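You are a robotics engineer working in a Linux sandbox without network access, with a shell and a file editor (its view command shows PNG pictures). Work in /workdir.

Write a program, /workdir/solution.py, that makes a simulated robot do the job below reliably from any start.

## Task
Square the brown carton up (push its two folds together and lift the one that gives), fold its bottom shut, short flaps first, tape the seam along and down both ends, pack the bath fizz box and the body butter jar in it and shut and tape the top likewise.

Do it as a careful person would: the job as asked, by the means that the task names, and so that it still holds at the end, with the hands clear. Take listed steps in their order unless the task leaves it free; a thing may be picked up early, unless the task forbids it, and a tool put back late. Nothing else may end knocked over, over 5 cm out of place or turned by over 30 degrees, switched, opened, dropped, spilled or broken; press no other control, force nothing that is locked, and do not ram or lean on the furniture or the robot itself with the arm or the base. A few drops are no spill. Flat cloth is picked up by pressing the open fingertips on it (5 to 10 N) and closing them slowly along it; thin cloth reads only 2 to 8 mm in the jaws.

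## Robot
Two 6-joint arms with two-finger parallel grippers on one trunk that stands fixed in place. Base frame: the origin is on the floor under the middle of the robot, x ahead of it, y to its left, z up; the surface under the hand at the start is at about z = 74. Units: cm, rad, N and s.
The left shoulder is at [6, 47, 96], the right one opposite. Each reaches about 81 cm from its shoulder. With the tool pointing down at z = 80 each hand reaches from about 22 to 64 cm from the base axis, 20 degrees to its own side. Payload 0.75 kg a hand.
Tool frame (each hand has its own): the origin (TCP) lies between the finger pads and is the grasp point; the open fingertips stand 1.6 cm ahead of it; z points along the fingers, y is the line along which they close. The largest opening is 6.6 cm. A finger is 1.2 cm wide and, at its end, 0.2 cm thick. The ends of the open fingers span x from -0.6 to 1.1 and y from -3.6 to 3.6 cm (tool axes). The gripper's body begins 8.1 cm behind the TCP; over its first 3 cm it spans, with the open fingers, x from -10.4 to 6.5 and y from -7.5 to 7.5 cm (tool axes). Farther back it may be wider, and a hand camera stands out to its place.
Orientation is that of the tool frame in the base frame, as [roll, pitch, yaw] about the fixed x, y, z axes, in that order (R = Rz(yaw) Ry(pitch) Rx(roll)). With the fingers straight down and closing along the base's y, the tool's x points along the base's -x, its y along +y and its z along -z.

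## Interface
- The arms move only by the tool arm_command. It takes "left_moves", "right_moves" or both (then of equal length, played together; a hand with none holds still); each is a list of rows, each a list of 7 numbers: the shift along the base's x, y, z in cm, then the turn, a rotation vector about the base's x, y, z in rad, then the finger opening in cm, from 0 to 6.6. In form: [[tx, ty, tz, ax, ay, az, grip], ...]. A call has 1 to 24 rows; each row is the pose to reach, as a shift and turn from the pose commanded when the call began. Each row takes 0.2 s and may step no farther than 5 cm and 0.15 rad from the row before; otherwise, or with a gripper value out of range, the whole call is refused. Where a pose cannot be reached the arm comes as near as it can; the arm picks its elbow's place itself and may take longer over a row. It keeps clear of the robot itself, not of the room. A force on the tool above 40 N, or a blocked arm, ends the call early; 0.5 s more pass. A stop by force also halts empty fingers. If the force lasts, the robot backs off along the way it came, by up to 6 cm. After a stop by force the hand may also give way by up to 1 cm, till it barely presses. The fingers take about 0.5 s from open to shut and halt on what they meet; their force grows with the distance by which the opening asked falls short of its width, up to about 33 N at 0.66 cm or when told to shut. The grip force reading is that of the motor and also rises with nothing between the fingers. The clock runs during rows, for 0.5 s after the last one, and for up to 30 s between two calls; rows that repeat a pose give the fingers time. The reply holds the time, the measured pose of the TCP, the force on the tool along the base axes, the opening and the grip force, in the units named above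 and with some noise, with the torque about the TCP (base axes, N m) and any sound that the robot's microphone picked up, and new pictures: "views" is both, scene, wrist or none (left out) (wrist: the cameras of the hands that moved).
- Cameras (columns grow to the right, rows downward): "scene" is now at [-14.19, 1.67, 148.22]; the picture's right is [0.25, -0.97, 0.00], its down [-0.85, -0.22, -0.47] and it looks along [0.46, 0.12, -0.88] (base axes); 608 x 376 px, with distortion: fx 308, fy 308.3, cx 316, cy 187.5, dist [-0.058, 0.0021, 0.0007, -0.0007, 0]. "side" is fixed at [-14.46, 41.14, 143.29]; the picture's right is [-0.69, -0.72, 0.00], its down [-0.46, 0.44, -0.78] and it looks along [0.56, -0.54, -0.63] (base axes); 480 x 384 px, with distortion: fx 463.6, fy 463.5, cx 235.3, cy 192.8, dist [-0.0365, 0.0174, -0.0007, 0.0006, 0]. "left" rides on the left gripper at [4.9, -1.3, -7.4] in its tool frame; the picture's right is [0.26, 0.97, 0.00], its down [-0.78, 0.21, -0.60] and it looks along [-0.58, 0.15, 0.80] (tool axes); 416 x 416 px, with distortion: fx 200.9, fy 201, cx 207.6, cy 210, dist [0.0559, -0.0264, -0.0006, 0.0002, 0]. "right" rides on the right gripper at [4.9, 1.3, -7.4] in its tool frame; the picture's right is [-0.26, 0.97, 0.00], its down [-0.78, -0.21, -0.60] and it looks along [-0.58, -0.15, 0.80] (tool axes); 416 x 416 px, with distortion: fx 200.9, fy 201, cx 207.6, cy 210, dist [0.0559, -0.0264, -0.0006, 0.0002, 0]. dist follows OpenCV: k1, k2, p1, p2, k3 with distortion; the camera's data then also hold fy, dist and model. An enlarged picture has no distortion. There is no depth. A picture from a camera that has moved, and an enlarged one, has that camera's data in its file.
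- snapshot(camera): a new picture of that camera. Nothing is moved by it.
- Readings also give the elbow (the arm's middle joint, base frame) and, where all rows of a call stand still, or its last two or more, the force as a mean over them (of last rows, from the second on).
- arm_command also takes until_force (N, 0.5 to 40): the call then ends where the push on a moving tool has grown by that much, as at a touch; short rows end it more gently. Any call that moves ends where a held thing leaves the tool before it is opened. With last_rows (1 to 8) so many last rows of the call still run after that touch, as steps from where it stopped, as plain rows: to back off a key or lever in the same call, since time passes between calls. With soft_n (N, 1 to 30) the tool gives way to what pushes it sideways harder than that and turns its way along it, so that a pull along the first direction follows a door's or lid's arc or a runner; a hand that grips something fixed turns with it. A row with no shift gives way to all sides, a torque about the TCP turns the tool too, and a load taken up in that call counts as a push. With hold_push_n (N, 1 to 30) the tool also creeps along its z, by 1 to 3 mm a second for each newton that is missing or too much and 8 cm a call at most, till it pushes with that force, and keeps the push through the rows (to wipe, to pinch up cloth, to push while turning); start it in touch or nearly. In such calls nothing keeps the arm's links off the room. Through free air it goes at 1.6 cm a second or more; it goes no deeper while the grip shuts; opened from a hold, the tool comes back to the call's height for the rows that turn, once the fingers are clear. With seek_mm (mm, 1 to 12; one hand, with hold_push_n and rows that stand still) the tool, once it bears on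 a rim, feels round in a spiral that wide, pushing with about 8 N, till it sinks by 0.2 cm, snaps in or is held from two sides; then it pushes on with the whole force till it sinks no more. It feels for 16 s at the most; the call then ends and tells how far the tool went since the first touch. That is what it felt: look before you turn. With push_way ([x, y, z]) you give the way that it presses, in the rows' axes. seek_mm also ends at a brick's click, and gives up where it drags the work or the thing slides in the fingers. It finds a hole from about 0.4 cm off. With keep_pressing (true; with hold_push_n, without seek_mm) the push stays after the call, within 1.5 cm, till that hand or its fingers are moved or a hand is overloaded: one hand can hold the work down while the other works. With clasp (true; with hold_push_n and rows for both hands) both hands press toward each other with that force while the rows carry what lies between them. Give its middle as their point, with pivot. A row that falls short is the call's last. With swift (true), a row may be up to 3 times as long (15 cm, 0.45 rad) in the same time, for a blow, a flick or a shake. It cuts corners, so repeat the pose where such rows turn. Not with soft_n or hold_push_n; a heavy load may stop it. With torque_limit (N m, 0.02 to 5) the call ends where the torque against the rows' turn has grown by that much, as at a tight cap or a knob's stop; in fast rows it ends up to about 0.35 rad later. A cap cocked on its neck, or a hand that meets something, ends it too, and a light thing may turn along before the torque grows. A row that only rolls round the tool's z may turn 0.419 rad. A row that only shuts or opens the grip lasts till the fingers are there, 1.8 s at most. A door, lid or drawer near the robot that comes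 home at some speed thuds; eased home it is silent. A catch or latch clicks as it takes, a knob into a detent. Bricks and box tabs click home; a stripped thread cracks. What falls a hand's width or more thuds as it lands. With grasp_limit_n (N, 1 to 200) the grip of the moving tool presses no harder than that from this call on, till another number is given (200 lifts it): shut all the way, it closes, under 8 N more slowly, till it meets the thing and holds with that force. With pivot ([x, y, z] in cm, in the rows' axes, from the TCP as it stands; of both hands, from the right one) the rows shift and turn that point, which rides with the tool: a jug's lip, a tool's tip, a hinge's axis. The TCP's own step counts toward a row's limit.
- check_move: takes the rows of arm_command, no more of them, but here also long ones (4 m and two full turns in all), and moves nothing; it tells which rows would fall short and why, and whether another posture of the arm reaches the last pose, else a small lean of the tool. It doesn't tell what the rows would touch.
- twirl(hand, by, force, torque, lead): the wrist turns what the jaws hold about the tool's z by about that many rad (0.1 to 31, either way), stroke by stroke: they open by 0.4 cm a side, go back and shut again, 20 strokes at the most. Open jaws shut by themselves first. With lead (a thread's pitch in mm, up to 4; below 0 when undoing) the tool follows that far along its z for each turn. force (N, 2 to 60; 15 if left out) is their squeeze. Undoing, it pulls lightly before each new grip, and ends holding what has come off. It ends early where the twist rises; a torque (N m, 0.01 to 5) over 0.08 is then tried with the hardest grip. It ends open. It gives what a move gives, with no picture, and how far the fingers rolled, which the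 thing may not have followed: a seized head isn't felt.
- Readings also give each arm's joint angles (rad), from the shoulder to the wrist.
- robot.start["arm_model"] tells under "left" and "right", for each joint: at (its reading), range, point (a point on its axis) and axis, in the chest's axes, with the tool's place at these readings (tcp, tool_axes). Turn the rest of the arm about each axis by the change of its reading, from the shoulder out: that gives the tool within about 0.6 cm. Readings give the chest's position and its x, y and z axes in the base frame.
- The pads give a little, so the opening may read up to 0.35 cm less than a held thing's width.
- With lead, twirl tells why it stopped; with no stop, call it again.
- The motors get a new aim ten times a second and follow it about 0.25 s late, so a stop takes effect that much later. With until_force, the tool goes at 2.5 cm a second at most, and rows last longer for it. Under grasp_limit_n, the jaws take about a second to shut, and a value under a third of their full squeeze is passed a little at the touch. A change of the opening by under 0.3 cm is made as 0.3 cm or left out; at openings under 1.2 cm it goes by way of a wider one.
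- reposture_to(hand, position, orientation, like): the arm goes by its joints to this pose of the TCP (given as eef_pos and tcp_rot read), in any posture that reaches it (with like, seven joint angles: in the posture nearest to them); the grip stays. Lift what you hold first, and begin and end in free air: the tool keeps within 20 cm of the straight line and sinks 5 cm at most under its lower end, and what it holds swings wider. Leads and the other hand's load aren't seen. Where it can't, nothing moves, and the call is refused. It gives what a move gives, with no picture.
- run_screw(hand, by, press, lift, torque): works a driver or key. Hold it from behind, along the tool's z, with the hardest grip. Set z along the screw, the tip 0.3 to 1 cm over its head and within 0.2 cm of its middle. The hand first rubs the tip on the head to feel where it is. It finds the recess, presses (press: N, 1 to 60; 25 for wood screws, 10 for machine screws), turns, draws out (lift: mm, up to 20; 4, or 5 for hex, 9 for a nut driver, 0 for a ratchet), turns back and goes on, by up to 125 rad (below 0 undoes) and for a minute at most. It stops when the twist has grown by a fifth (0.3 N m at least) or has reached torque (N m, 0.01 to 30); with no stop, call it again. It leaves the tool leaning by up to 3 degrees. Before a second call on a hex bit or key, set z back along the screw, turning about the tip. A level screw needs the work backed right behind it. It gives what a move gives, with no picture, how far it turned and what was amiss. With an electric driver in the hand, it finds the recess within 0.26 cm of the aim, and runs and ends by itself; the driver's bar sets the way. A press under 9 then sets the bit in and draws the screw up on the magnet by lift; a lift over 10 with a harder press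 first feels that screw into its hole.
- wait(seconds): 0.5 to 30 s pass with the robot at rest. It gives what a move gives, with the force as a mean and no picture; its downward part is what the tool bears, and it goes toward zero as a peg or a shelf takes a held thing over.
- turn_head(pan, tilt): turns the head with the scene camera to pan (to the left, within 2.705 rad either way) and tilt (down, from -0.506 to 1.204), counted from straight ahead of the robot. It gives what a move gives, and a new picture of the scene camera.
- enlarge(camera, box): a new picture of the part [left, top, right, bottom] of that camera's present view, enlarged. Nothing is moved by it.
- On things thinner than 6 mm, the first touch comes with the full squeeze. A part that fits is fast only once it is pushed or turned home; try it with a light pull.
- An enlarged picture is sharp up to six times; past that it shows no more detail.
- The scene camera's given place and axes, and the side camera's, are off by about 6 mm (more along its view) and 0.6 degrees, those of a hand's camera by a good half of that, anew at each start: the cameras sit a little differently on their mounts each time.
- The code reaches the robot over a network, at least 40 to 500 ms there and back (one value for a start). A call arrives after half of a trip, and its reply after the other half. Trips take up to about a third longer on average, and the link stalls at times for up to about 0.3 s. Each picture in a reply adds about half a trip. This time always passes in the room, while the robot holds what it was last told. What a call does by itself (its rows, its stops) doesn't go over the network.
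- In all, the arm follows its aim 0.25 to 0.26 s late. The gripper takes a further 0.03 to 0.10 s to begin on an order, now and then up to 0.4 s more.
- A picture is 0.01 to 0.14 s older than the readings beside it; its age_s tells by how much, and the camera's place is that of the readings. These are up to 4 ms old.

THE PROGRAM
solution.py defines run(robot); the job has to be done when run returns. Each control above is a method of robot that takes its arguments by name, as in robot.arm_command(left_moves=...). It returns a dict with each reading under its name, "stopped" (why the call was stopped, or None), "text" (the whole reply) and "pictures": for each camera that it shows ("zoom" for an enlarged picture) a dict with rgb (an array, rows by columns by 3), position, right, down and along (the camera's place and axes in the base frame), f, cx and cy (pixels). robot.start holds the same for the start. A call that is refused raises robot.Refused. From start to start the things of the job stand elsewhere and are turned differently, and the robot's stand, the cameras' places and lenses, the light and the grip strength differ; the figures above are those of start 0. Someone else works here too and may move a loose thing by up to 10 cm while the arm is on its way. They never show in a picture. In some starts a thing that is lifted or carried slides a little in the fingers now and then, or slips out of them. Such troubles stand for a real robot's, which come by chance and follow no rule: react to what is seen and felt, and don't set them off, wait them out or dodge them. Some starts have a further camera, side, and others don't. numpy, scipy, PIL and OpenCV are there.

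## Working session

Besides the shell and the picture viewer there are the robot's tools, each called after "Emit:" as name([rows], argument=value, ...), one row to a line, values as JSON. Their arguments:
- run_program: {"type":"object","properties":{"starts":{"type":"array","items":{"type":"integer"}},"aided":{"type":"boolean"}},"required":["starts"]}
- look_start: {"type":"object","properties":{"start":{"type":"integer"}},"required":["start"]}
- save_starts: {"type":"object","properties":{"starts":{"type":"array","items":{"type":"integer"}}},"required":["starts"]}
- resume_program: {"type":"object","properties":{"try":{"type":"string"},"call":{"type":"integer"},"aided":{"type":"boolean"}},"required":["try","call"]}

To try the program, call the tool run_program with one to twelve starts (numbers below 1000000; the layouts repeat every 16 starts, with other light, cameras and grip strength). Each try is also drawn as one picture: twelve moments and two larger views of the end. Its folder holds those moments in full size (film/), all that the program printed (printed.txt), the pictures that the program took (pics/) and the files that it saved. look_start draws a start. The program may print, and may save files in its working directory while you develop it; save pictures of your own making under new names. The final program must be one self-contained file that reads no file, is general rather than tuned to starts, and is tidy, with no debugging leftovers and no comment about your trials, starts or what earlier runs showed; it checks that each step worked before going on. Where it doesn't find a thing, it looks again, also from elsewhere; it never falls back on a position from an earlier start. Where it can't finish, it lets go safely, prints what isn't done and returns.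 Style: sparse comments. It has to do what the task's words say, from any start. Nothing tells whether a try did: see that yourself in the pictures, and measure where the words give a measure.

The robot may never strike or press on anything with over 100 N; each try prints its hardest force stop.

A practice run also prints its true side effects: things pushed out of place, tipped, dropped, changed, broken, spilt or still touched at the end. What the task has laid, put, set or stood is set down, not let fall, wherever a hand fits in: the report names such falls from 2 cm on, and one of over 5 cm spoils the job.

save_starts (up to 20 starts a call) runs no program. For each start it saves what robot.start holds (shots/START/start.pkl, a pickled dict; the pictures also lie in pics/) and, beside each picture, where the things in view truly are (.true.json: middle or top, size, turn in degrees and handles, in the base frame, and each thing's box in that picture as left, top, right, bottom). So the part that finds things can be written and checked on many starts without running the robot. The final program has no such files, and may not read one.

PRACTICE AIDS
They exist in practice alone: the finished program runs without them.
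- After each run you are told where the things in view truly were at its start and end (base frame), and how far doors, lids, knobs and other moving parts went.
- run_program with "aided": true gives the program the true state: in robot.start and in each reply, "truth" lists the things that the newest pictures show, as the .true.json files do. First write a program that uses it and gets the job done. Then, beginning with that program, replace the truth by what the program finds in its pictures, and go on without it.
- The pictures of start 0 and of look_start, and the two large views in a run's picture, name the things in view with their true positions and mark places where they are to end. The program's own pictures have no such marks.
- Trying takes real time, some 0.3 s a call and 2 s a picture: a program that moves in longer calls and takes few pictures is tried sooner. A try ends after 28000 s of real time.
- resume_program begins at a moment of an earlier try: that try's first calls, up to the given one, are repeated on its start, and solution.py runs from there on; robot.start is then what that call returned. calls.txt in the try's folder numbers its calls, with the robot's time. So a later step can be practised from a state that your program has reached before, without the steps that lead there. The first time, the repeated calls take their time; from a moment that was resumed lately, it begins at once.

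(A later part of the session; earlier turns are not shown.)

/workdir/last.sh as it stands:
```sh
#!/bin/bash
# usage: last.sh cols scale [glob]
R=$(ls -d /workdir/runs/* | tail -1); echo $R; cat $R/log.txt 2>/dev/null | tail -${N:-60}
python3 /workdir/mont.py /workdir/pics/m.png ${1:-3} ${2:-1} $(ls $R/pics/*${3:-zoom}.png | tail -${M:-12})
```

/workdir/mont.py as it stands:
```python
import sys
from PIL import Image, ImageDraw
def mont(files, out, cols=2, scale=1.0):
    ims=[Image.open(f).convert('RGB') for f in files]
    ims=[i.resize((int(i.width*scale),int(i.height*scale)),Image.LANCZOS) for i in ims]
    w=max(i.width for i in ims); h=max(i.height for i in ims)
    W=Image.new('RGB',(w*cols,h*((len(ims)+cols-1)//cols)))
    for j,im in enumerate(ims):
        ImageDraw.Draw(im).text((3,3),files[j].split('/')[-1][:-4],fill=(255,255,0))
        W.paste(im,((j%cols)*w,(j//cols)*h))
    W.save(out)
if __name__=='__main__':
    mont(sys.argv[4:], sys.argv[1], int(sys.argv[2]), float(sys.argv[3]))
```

```bash
cd /workdir && N=200 M=16 ./last.sh 4 0.6 | sed 's/B\[[-0-9 ]*\]//; s/th=88//; s/ F=[-0-9,]*//g' | cut -c1-170 | awk '/^CK flip/{f=1} /^CK packed/{f=0} !f' | sed 's/top=[-0-9.,]*//' | head -70
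```

```text
/workdir/runs/045_start44
now t=374 c=32.2,-6.2,85.9 e1=-0.99,0.16,-0.00    T[0 0 0 -] | l 27.8,20.0,106.3 e=-0.2,0.1,0.9 | r 27.5,-28.6,105.9 e=-0.5,0.4,0.5 
[array([ 0.55,  0.2 ,  1.93, -1.86, -0.98,  1.2 ]), array([ 0.22, -0.03,  2.55, -1.45, -1.23, -2.23])]
beside t=388 c=32.2,-6.2,85.9 e1=-0.99,0.16,-0.00    T[0 0 0 0] | l 33.9,5.4,84.3 e=-0.2,0.1,-0.0 | r 30.2,-17.5,84.1 e=-0.2,0.0,-0.2 
gap -0.6 t=391 c=32.6,-6.0,85.9 e1=-0.98,0.19,-0.00    T[0 0 0 0] | l 33.9,1.6,84.1 e=0.4,0.4,-0.2 | r 31.1,-13.6,84.1 e=-0.0,-0.1,-0.2 
      ['0.2,1.8,-7.7', '0.0,1.9,7.8'] lag=-0.55
gap -1.0 t=391 c=32.7,-5.8,85.9 e1=-0.98,0.20,0.00    T[1 -1 0 0] | l 34.4,1.7,83.8 e=1.0,0.8,-0.5 | r 31.1,-13.5,84.1 e=-0.0,-0.4,-0.2 
      ['-0.2,2.1,-7.7', '-0.0,1.8,7.8'] lag=-1.37
lifted t=393 c=32.1,-5.8,87.7 e1=-0.99,0.15,0.01    T[1 -1 0 0] | l 34.1,1.7,86.6 e=0.7,0.8,-0.7 | r 31.0,-13.4,87.0 e=-0.2,-0.3,-0.3 
      ['-0.9,-0.1,-7.8', '-0.0,1.9,7.6'] lag=-1.33
30 t=395 c=33.1,-5.5,92.7 e1=-0.85,0.15,0.50    T[1 -1 0 0] | l 34.4,2.1,90.8 e=0.7,0.8,-0.5 | r 31.4,-12.9,91.2 e=0.2,-0.3,-0.1 
      ['-1.0,1.1,-7.8', '-0.4,2.1,7.5'] lag=-1.21
60 t=397 c=34.3,-5.2,93.1 e1=-0.49,0.09,0.87    T[1 -1 0 0] | l 34.9,2.5,91.2 e=0.7,0.7,-0.3 | r 31.6,-12.3,91.4 e=0.1,-0.4,-0.1 
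      ['-1.3,1.6,-7.7', '-0.7,2.1,7.5'] lag=-1.19
90 t=399 c=36.0,-5.1,89.0 e1=-0.02,-0.02,1.00    T[1 -1 0 0] | l 35.9,2.9,87.7 e=0.8,0.7,-0.2 | r 32.3,-11.8,87.8 e=0.2,-0.3,-0.1 
      ['-1.5,2.1,-7.7', '-1.0,2.0,7.5'] lag=-1.15
120 t=400 c=37.3,-4.9,89.2 e1=0.48,-0.13,0.87    T[1 -1 0 0] | l 37.1,3.2,89.2 e=0.8,0.7,-0.2 | r 33.1,-11.5,89.0 e=-0.0,-0.3,-0.4 
      ['-1.2,2.3,-7.7', '-1.3,1.7,7.5'] lag=-1.19
150 t=402 c=38.4,-4.7,86.4 e1=0.84,-0.21,0.50    T[1 -1 0 0] | l 38.6,3.5,87.3 e=0.6,0.8,-0.4 | r 34.5,-11.3,87.6 e=-0.1,-0.3,-0.1 
      ['-1.1,2.7,-7.8', '-1.3,1.2,7.5'] lag=-1.27
180 t=404 c=38.6,-3.7,78.5 e1=0.96,-0.28,0.00    T[1 1 0 0] | l 40.5,3.8,82.7 e=0.6,0.8,-0.4 | r 36.1,-11.0,83.2 e=-0.1,-0.2,0.1 
      ['-0.3,4.2,-7.8', '-0.3,4.7,7.7'] lag=-1.09
down t=406 c=38.6,-3.9,78.5 e1=0.96,-0.30,0.00    T[1 2 0 0] | l 41.1,3.5,82.6 e=1.1,0.4,2.3 | r 36.2,-11.2,80.2 e=0.1,-0.4,-0.1 
      ['0.1,4.1,-7.7', '-0.1,1.7,7.7'] lag=-1.11
free t=408 c=38.6,-3.9,78.5 e1=0.96,-0.29,0.00    T[1 2 0 0] | l 41.1,7.1,80.7 e=0.2,0.2,0.6 | r 34.9,-14.7,80.1 e=-0.2,0.0,0.0 
flip t=419 c=38.6,-3.9,78.5 e1=0.96,-0.29,0.00    T[1 2 0 0] | l 28.0,20.1,105.7 e=-0.1,0.1,0.3 | r 27.8,-28.9,105.8 e=-0.2,0.0,0.4 
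CK packed 501.8
rim t=502 c=38.6,-3.2,78.5 e1=0.96,-0.29,-0.00    T[-50 -48 0 0] | l 28.3,20.1,106.5 e=-0.2,0.3,1.0 | r 28.1,-28.7,105.8 e=-0.1,-0.2,0.3 
ready t=511 c=38.6,-3.2,78.5 e1=0.96,-0.29,-0.00    T[-50 -48 0 0] | l 30.1,2.5,83.9 e=0.3,0.2,-0.1 | r 50.4,-9.8,87.7 e=-0.0,0.0,-0.4 
far 45 t=515 c=38.6,-2.9,78.5 e1=0.92,-0.40,-0.00    T[-50 -48 38 0] | l 31.9,1.9,83.6 e=0.1,0.2,-0.2 | r 46.0,-8.2,86.3 e=0.5,-0.2,0.5 
far 100 t=517 c=38.6,-3.0,78.5 e1=0.91,-0.40,0.00    T[-50 -48 85 0] | l 32.0,2.0,83.6 e=0.2,0.2,-0.2 | r 46.3,-7.8,81.6 e=0.1,0.3,0.7 
near 45 t=520 c=38.8,-3.1,78.5 e1=0.91,-0.40,-0.00    T[-50 -48 86 41] | l 35.8,0.3,88.4 e=-0.0,-0.2,0.2 | r 46.5,-7.9,81.5 e=0.3,0.2,0.6 
near 90 t=522 c=38.8,-3.1,78.5 e1=0.91,-0.40,-0.00    T[-50 -48 86 88] | l 37.8,-0.4,84.4 e=0.1,-0.3,0.4 | r 46.5,-7.9,81.5 e=0.3,0.2,0.6 
wedge -3.6 t=524 c=38.8,-3.1,78.5 e1=0.91,-0.40,0.00    T[-50 -48 86 100] | l 39.1,-0.5,83.1 e=0.2,-0.1,0.2 | r 46.5,-7.9,81.4 e=0.3,0.2,0.6 
wedge -2.4 t=525 c=38.8,-3.1,78.5 e1=0.91,-0.40,0.00    T[-50 -48 86 103] | l 40.3,-0.7,82.0 e=0.3,-0.0,0.2 | r 46.5,-7.9,81.4 e=0.3,0.2,0.6 
wedge -1.4 t=526 c=38.8,-3.1,78.5 e1=0.91,-0.40,-0.00    T[-50 -48 93 104] | l 41.2,-1.1,81.1 e=0.2,-0.1,0.4 | r 46.5,-8.0,81.0 e=0.4,0.1,0.2 
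alone t=528 c=38.8,-3.1,78.5 e1=0.91,-0.40,0.00    T[-50 -48 93 104] | l 41.3,-1.2,81.1 e=0.3,-0.1,0.3 | r 48.3,-12.0,91.7 e=0.2,-0.2,0.4 
right 0 t=536 c=38.8,-3.1,78.5 e1=0.91,-0.40,0.00    T[-50 6 93 103] | l 41.3,-1.2,81.1 e=0.4,-0.1,0.3 | r 39.1,-11.7,88.3 e=-0.1,0.1,-0.1 
right 90 t=539 c=38.9,-3.0,78.5 e1=0.92,-0.40,0.00    T[-50 84 93 103] | l 41.4,-1.1,81.1 e=0.4,-0.1,0.3 | r 41.4,-6.1,83.5 e=0.5,-0.0,0.3 
out t=541 c=38.5,-2.6,78.5 e1=0.92,-0.39,-0.00    T[-50 84 90 89] | l 40.2,1.0,91.8 e=0.3,0.2,0.0 | r 41.0,-5.6,83.6 e=0.1,0.5,0.4 
left 0 t=549 c=38.5,-2.6,78.5 e1=0.92,-0.38,-0.00    T[-10 84 90 89] | l 35.0,4.9,89.7 e=0.6,0.5,-0.1 | r 41.0,-5.6,83.6 e=0.1,0.5,0.3 
left 90 t=552 c=38.5,-2.6,78.5 e1=0.92,-0.38,-0.00    T[87 84 90 90] | l 32.7,-0.5,84.0 e=0.2,-0.5,0.9 | r 41.0,-5.6,83.5 e=0.1,0.5,0.2 
pressed t=554 c=38.5,-2.6,78.5 e1=0.92,-0.39,-0.00    T[90 87 90 90] | l 32.7,-0.6,83.8 e=0.2,-0.5,1.9 | r 40.9,-5.6,83.3 e=0.1,0.4,0.0 
alone t=556 c=38.5,-2.6,78.5 e1=0.92,-0.39,-0.00    T[90 87 90 90] | l 32.7,-0.6,83.8 e=0.2,-0.5,1.9 | r 40.1,-6.6,98.0 e=0.0,0.0,0.1 
folded t=564 c=38.5,-2.6,78.5 e1=0.92,-0.39,-0.00    T[90 87 90 90] | l 32.7,-0.6,83.8 e=0.2,-0.5,1.9 | r 30.2,-29.9,104.6 e=0.2,0.1,0.2 
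CK folded 564.9
   gun lift 3 roller=56.4,-45.6,77.0 axis=0.14,0.02,0.99 dR=0.2,-8.4,-3.0 droller=0.0,1.0,-3.0
   gun lift 3 roller=56.2,-45.5,78.2 axis=0.23,0.07,0.97 dR=-1.8,-2.4,-2.8 droller=-0.1,0.9,-1.0
   gun lift 4 roller=56.1,-45.2,81.9 axis=0.24,0.02,0.97 dR=1.2,-2.5,-2.7 droller=-0.2,0.9,-0.8
   gun lift 5 roller=56.0,-45.1,86.5 axis=0.26,-0.00,0.97 dR=2.6,-1.9,-2.5 droller=-0.3,0.7,-0.4
   gun lift 9 roller=56.1,-44.6,95.6 axis=0.26,-0.00,0.97 dR=2.5,-1.8,-1.5 droller=-0.2,0.3,-0.5
   gun lifted roller=56.1,-44.6,95.6 axis=0.26,-0.00,0.97 dR=2.5,-1.8,-1.5 droller=-0.1,0.3,-0.4
[-3.87 -0.28 -1.27] [[ 0.97  0.04  0.24]
 [ 0.03 -1.    0.04]
 [ 0.25 -0.04 -0.97]]
gun t=587 c=38.5,-2.6,78.5 e1=0.92,-0.39,-0.00    T[90 87 90 90] | l 32.7,-0.6,83.8 e=0.2,-0.6,1.9 | r 37.0,-45.0,98.8 e=-0.0,0.5,-0.3 
CK gun 588.9
rim t=589 c=38.5,-2.6,78.5 e1=0.92,-0.39,-0.00    T[90 87 90 90] | l 32.7,-0.6,83.8 e=0.2,-0.6,1.9 | r 37.0,-45.0,98.8 e=-0.0,0.5,-0.3 
```

```bash
cd /workdir && grep -n "hold_push" dev/*.py | cut -c1-330; grep -l "hold_push" runs/*/solution.py | tr '\n' ' '; for f in $(grep -l "hold_push" runs/*/solution.py | tail -2); do d=$(dirname $f); echo $d; (cat $d/log.txt 2>/dev/null || cat $d/printed.txt) | cut -c1-170 | head -14; done
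```

```text
dev/e2.py:6:    g.play({'right':[(None,None,None)]*5},hold_push_n=6); state(g,'hold',['right']); log(g.r['text'][:300])
dev/e2.py:8:    g.play({'right':[(g.p['right']+A(4,7,0),None,None)]},speed=5,hold_push_n=6); state(g,'drag',['right'])
runs/005_start3/solution.py runs/005_start3
above t=4 C=[36.4,-13.0,74.2] y-90 t0 bw=178 lw=2 | r 36.4,-21.9,78.9 e=0.0,0.1,0.9 F=2,3,5 
STOP stopped in row 8 (right hand): the force on the tool changed by as much as was asked; the 
touch t=6 C=[36.5,-12.9,74.2] y-90 t0 bw=178 lw=2 | r 36.5,-22.0,76.9 e=0.0,0.0,0.0 F=-2,-2,1  STOP
hold t=8 C=[36.6,-12.9,74.2] y-90 t0 bw=178 lw=2 | r 36.5,-21.9,76.8 e=0.1,0.1,-0.1 F=-6,-6,16 
clock: 8.2
left_eef_pos: [32.18, 14.81, 101.48]
left_tcp_rot: [3.133, -0.005, 3.142]
left_force: [3.3, -4.1, 3.1]
left_mean force: [3.44, -3.56, 3.02]
left_ft_torque: [0.28, 0.22, 0.0]
left_opening: 6.6
left_gripper_force: 0.1
left_joint angles: [0.888, 0.201, 0.0, 1.461, 0.0, 1.489, 0.887]
left_elb
```

```bash
cd /workdir && ls -la . dev && wc -l dev/*.py && cat dev/core.py
```

```text
.:
total 88
drwxr-xr-x  7 agent agent  4096 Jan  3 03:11 .
drwxr-xr-x 22 root  root   4096 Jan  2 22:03 ..
drwxr-xr-x  2 agent agent  4096 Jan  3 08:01 dev
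-rwxr-xr-x  1 agent agent   246 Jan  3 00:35 last.sh
-rw-r--r--  1 agent agent   626 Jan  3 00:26 mont.py
drwxr-xr-x  2 agent agent  4096 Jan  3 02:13 pics
-rwxr-xr-x  1 agent agent   693 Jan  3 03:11 res.py
drwxr-xr-x 53 agent agent  4096 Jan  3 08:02 runs
drwxr-xr-x 18 agent agent  4096 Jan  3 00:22 shots
-rw-r--r--  1 agent agent 46902 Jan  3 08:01 solution.py
drwxr-xr-x  3 agent agent  4096 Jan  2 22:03 start0

dev:
total 180
drwxr-xr-x 2 agent agent  4096 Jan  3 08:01 .
drwxr-xr-x 7 agent agent  4096 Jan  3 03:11 ..
-rw-r--r-- 1 agent agent  1342 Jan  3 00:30 an.py
-rw-r--r-- 1 agent agent 11684 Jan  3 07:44 core.py
-rw-r--r-- 1 agent agent  9010 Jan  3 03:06 core_old.py
-rw-r--r-- 1 agent agent  7253 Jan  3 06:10 dbg.py
-rw-r--r-- 1 agent agent   963 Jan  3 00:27 e1.py
-rw-r--r-- 1 agent agent  5222 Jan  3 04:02 e10.py
-rw-r--r-- 1 agent agent  5095 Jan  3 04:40 e11.py
-rw-r--r-- 1 agent agent  1978 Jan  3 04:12 e12.py
-rw-r--r-- 1 agent agent  2430 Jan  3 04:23 e13.py
-rw-r--r-- 1 agent agent  4309 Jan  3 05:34 e14.py
-rw-r--r-- 1 agent agent  3931 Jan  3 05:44 e15.py
-rw-r--r-- 1 agent agent  4155 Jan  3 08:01 e16.py
-rw-r--r-- 1 agent agent  4098 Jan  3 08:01 e17.py
-rw-r--r-- 1 agent agent  6314 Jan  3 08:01 e18.py
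-rw-r--r-- 1 agent agent  1954 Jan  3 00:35 e2.py
-rw-r--r-- 1 agent agent  1000 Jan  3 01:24 e3.py
-rw-r--r-- 1 agent agent  1836 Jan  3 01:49 e4.py
-rw-r--r-- 1 agent agent  3104 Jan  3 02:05 e5.py
-rw-r--r-- 1 agent agent  1641 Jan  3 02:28 e6.py
-rw-r--r-- 1 agent agent  1329 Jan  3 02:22 e7.py
-rw-r--r-- 1 agent agent  3069 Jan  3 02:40 e8.py
-rw-r--r-- 1 agent agent  4898 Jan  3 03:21 e9.py
-rw-r--r-- 1 agent agent  1343 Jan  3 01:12 kin.py
-rw-r--r-- 1 agent agent  1490 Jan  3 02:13 lay.py
-rw-r--r-- 1 agent agent  5318 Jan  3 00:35 lib0.py
-rw-r--r-- 1 agent agent  3102 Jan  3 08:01 mock.py
-rw-r--r-- 1 agent agent   785 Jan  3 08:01 qmap.py
-rw-r--r-- 1 agent agent  1185 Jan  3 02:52 reach.py
-rw-r--r-- 1 agent agent  1212 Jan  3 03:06 reach2.py
-rw-r--r-- 1 agent agent   691 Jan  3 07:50 x.py
    25 dev/an.py
   300 dev/core.py
   236 dev/core_old.py
   115 dev/dbg.py
    21 dev/e1.py
    88 dev/e10.py
    87 dev/e11.py
    42 dev/e12.py
    45 dev/e13.py
    64 dev/e14.py
    60 dev/e15.py
    61 dev/e16.py
    62 dev/e17.py
    83 dev/e18.py
    31 dev/e2.py
    17 dev/e3.py
    32 dev/e4.py
    53 dev/e5.py
    23 dev/e6.py
    19 dev/e7.py
    48 dev/e8.py
    85 dev/e9.py
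    24 dev/kin.py
    26 dev/lay.py
    99 dev/lib0.py
    44 dev/mock.py
    17 dev/qmap.py
    18 dev/reach.py
    26 dev/reach2.py
    11 dev/x.py
  1862 total
import cv2
import numpy as np
from scipy.spatial.transform import Rotation as Rot

HANDS = ('left', 'right')
X, Y, Z = np.eye(3)
TIP = 1.6


class Trouble(Exception):
    """A step that cannot be carried out."""


def vec(*v):
    return np.array(v, float)


def unit(v):
    v = np.asarray(v, float)
    return v / np.linalg.norm(v)


def expm(w):
    return cv2.Rodrigues(np.asarray(w, float))[0]


def logm(R):
    return Rot.from_matrix(R).as_rotvec()


def turn(axis, deg):
    return expm(unit(axis) * np.radians(deg))


def heading(deg):
    return turn(Z, deg) @ X


def frame(z, x=None, y=None):
    z = unit(z)
    if x is None:
        x = np.cross(y, z)
    x = unit(x - z * (x @ z))
    return np.column_stack([x, np.cross(z, x), z])


DOWN = frame(-Z, y=Y)


def about_y(a):
    return expm(Y * a)


def about_z(a):
    return expm(Z * a)


class Arm:
    """Kinematics of one arm, and the lag that friction gives its joints."""

    def __init__(self, start, side):
        model = start['arm_model'][side]
        self.used = [i for i, a in enumerate(model['axis']) if np.any(a)]
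        points = np.array(model['point'])[self.used] + start['chest position']
        self.limits = np.array(model['range'])[self.used]
        self.shoulder = points[1]
        self.upper = np.linalg.norm(points[2] - points[1])
        self.fore = np.linalg.norm(points[4] - points[2])
        self.hand = np.linalg.norm(vec(*model['tcp']) + start['chest position'] - points[4])
        rise = (points[2] - points[1])[2] / self.upper
        self.crook = np.arccos(rise) - model['at'][self.used[1]]
        self.sense = np.sign(model['axis'][0][2])
        self.grip = start[side + '_opening']
        self.trim = np.zeros(6)

    def links(self, q):
        """Elbow, wrist, and the tool's position and orientation."""
        s = self.sense
        base = about_z(s * q[0])
        fore = base @ about_y(q[1] + q[2])
        R = fore @ about_z(s * q[3]) @ about_y(q[4]) @ about_z(s * q[5])
        elbow = self.shoulder + self.upper * (base @ about_y(q[1] + self.crook))[:, 2]
        wrist = elbow + self.fore * fore[:, 2]
        return elbow, wrist, wrist + self.hand * R[:, 2], R

    def fk(self, q):
        return self.links(q)[2:]

    def ik(self, p, R, bend=1):
        """Joints with the wrist bent the given way, or None."""
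        w = p - self.hand * R[:, 2] - self.shoulder
        d, a, b = np.linalg.norm(w), self.upper, self.fore
        if not 10 < d < a + b - 0.5:
            return None
        aim, drop = np.arctan2(w[1], w[0]), np.arccos(w[2] / d)
        q2 = drop - np.arccos((a * a + d * d - b * b) / (2 * a * d)) - self.crook
        pitch = drop + np.arccos((b * b + d * d - a * a) / (2 * b * d))
        M = (about_z(aim) @ about_y(pitch)).T @ R
        s = self.sense
        q = vec(s * aim, q2, pitch - q2, s * np.arctan2(bend * M[1, 2], bend * M[0, 2]),
                bend * np.arccos(np.clip(M[2, 2], -1, 1)), s * np.arctan2(bend * M[2, 1], -bend * M[2, 0]))
        return q if self.slack(q) > 0.04 else None

    def slack(self, q):
        return min((q - self.limits[:, 0]).min(), (self.limits[:, 1] - q).min())

    def nearest(self, p, R, q):
        found = [s for s in (self.ik(p, R, 1), self.ik(p, R, -1)) if s is not None]
        return min(found, key=lambda s: np.abs(s - q).max(), default=None)

    def lag_band(self, q):
        reach = np.hypot(*(self.links(q)[1] - self.shoulder)[:2])
        return vec(-4, 0, -4, -6, -6, -4) / 1e3, vec(4, 8 + 0.8 * reach, 17, 6, 7, 4) / 1e3


class Rig:
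    """Cartesian moves of both arms, with their friction made up for."""

    def __init__(self, robot):
        self.robot = robot
        self.read = robot.start
        self.cams = dict(robot.start.get('pictures') or {})
        self.arm = {h: Arm(robot.start, h) for h in HANDS}
        for h in HANDS:
            self.sync(h)

    def pos(self, h):
        return vec(*self.read[h + '_eef_pos'])

    def rot(self, h):
        return Rot.from_euler('xyz', self.read[h + '_tcp_rot']).as_matrix()

    def tip(self, h):
        return self.pos(h) + TIP * self.rot(h)[:, 2]

    def joints(self, h):
        return np.array(self.read[h + '_joint angles'])[self.arm[h].used]

    def force(self, h):
        return vec(*self.read[h + '_force'])

    def opening(self, h):
        return self.read[h + '_opening']

    def lag(self, h):
        return self.pos(h) - self.arm[h].p

    def take(self, reply):
        if 'left_eef_pos' in reply:
            self.read = reply
        self.cams.update(reply.get('pictures') or {})
        return reply

    def sync(self, h):
        """After a stop the arm holds where it is."""
        a = self.arm[h]
        a.q = self.joints(h)
        a.off = np.mean(a.lag_band(a.q), axis=0)
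        a.p, a.R = a.fk(a.q)
        a.sent = a.fk(a.q - a.off - a.trim)

    def repose(self, h, q=None):
        """Goes to these joints by the robot's own means; the commanded pose is then known."""
        a = self.arm[h]
        q = self.joints(h) if q is None else q
        p, R = a.fk(q)
        like = np.zeros(7)
        like[a.used] = q
        self.take(self.robot.reposture_to(hand=h, position=p.tolist(), like=like.tolist(),
                                          orientation=Rot.from_matrix(R).as_euler('xyz').tolist()))
        self.sync(h)
        a.sent, a.off = (p, R), a.q - q - a.trim

    def stretch(self, start, aim, speed, spin, free):
        """Joints, row by row: along a straight line, or (`free`) by the joints."""
        ends = {h: self.arm[h].fk(q) for h, q in start.items()}
        swing = {h: logm(aim[h][1] @ ends[h][1].T) for h in start}

        def joints(h, k, near):
            a, (p, R) = self.arm[h], ends[h]
            if free:
                q = a.ik(*aim[h][:2], np.sign(start[h][4]))
                q = None if q is None else start[h] + (q - start[h]) * k
            else:
                q = a.nearest(p + (aim[h][0] - p) * k, expm(swing[h] * k) @ R, near)
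            if q is None:
                raise Trouble(f'the {h} hand cannot reach {np.round(aim[h][0])}')
            return q

        n = max(max(np.linalg.norm(aim[h][0] - ends[h][0]) / speed,
                    np.linalg.norm(swing[h]) / spin) for h in start)
        n = max(1, int(np.ceil(n / 0.2 - 1e-3)))
        rows, done, todo = [start], 0.0, [k / n for k in range(n, 0, -1)]
        while todo:
            row = {h: joints(h, todo[-1], rows[-1][h]) for h in start}
            if max(np.abs(row[h] - rows[-1][h]).max() for h in start) < 0.22:
                rows.append(row)
                done = todo.pop()
            elif todo[-1] - done > 0.002:
                todo.append((done + todo[-1]) / 2)
            else:
                raise Trouble('a wrist would have to flip over')
        return rows[1:]

    def plan(self, paths, speed, spin, free=False):
        """Rows of (aim, joints, lag, pose to send, grip) for each hand."""
        rows = {h: [] for h in paths}
        last = {h: (self.arm[h].p, self.arm[h].R, self.arm[h].grip) for h in paths}
        q, off = ({h: getattr(self.arm[h], key) for h in paths} for key in ('q', 'off'))
        for step in zip(*paths.values()):
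            last = {h: tuple(old if new is None else new for new, old in zip(s, last[h]))
                    for h, s in zip(paths, step)}
            for row in self.stretch(dict(q), last, speed, spin, free):
                for h, new in row.items():
                    a = self.arm[h]
                    low, high = a.lag_band(new)
                    off[h] = np.clip(off[h] - 6 * (new - q[h]), np.minimum(low, off[h]), np.maximum(high, off[h]))
                    q[h] = new
                    rows[h].append((a.fk(new), new, off[h], a.fk(new - off[h] - a.trim), last[h][2]))
        return rows

    def move(self, paths, speed=14.0, spin=0.55, free=False, **options):
        """Follows lists of (position, orientation, grip), None for 'as it is'. False if stopped."""
        rows = self.plan(paths, min(speed, 20), min(spin, 0.65), free)
        sent = {h: self.arm[h].sent for h in rows}
        ready = []
        for step in zip(*rows.values()):
            step = dict(zip(rows, step))
            swing = {h: logm(r[3][1] @ sent[h][1].T) for h, r in step.items()}
            n = int(max(max(np.linalg.norm(r[3][0] - sent[h][0]) / 4.9, np.linalg.norm(swing[h]) / 0.148)
                        for h, r in step.items())) + 1
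            for k in range(1, n + 1):
                ready.append({h: (*r[:3], (sent[h][0] + (r[3][0] - sent[h][0]) * k / n,
                                           expm(swing[h] * k / n) @ sent[h][1]), r[4])
                              for h, r in step.items()})
            sent = {h: r[3] for h, r in step.items()}
        for i in range(0, len(ready), 24):
            part = ready[i:i + 24]
            moves = {h + '_moves': [[*(r[h][3][0] - self.arm[h].sent[0]).tolist(),
                                     *logm(r[h][3][1] @ self.arm[h].sent[1].T).tolist(),
                                     float(np.clip(r[h][4], 0, 6.6))] for r in part] for h in rows}
            reply = self.take(self.robot.arm_command(**moves, **options))
            for h, r in part[-1].items():
                a = self.arm[h]
                (a.p, a.R), a.q, a.off, a.sent, a.grip = r
            short = [h for h in rows if any(k.startswith(h + ' hand out of reach') for k in reply)]
            if reply['stopped'] or short:
                for h in rows if reply['stopped'] else short:
                    self.sync(h)
                return False
        return True

    def swing(self, poses, bend, **options):
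        """Goes by the joints to poses with the wrists bent the given way."""
        before, after = {}, {}
        for h, (p, R, grip) in poses.items():
            a = self.arm[h]
            q = a.ik(p, R, bend)
            if q is None:
                raise Trouble(f'the {h} hand cannot reach {np.round(p)}')
            if a.q[4] * bend < 0:
                ways = np.clip((bend * vec(-0.3, 0.3) - a.q[4]) / (q[4] - a.q[4]), 0, 1)
                near, after[h] = (a.q + (q - a.q) * k for k in ways)
                before[h] = [(*a.fk(near), grip)]
        if before:
            self.move(before, free=True, **options)
        for h, q in after.items():
            self.repose(h, q)
        return self.move({h: [pose] for h, pose in poses.items()}, free=True, **options)

    def go(self, h, p=None, R=None, grip=None, **options):
        return self.move({h: [(p, R, grip)]}, **options)

    def shift(self, h, d, **options):
        return self.go(h, self.arm[h].p + d, **options)

    def settle(self, *hands):
        """In free air: takes up what the hands are still off their aims."""
        for h in hands:
            a = self.arm[h]
            now = self.joints(h)
            low, high = a.lag_band(now)
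            edge = (a.off <= low + 1e-4) | (a.off >= high - 1e-4)
            a.trim = np.clip(a.trim + (now - a.q) * edge, -0.03, 0.03)
            a.off = a.off + (now - a.q) * ~edge
            a.q = now
        self.move({h: [(None, None, None)] for h in hands})


def project(cam, points):
    d = np.asarray(points, float) - cam['position']
    depth = d @ cam['along']
    x, y = d @ cam['right'] / depth, d @ cam['down'] / depth
    if 'dist' in cam:
        k1, k2, p1, p2, k3 = cam['dist']
        r2 = x * x + y * y
        s = 1 + k1 * r2 + k2 * r2 ** 2 + k3 * r2 ** 3
        x, y = (x * s + 2 * p1 * x * y + p2 * (r2 + 2 * x * x),
                y * s + p1 * (r2 + 2 * y * y) + 2 * p2 * x * y)
    return np.stack([cam['cx'] + cam['f'] * x, cam['cy'] + cam.get('fy', cam['f']) * y], -1)
```

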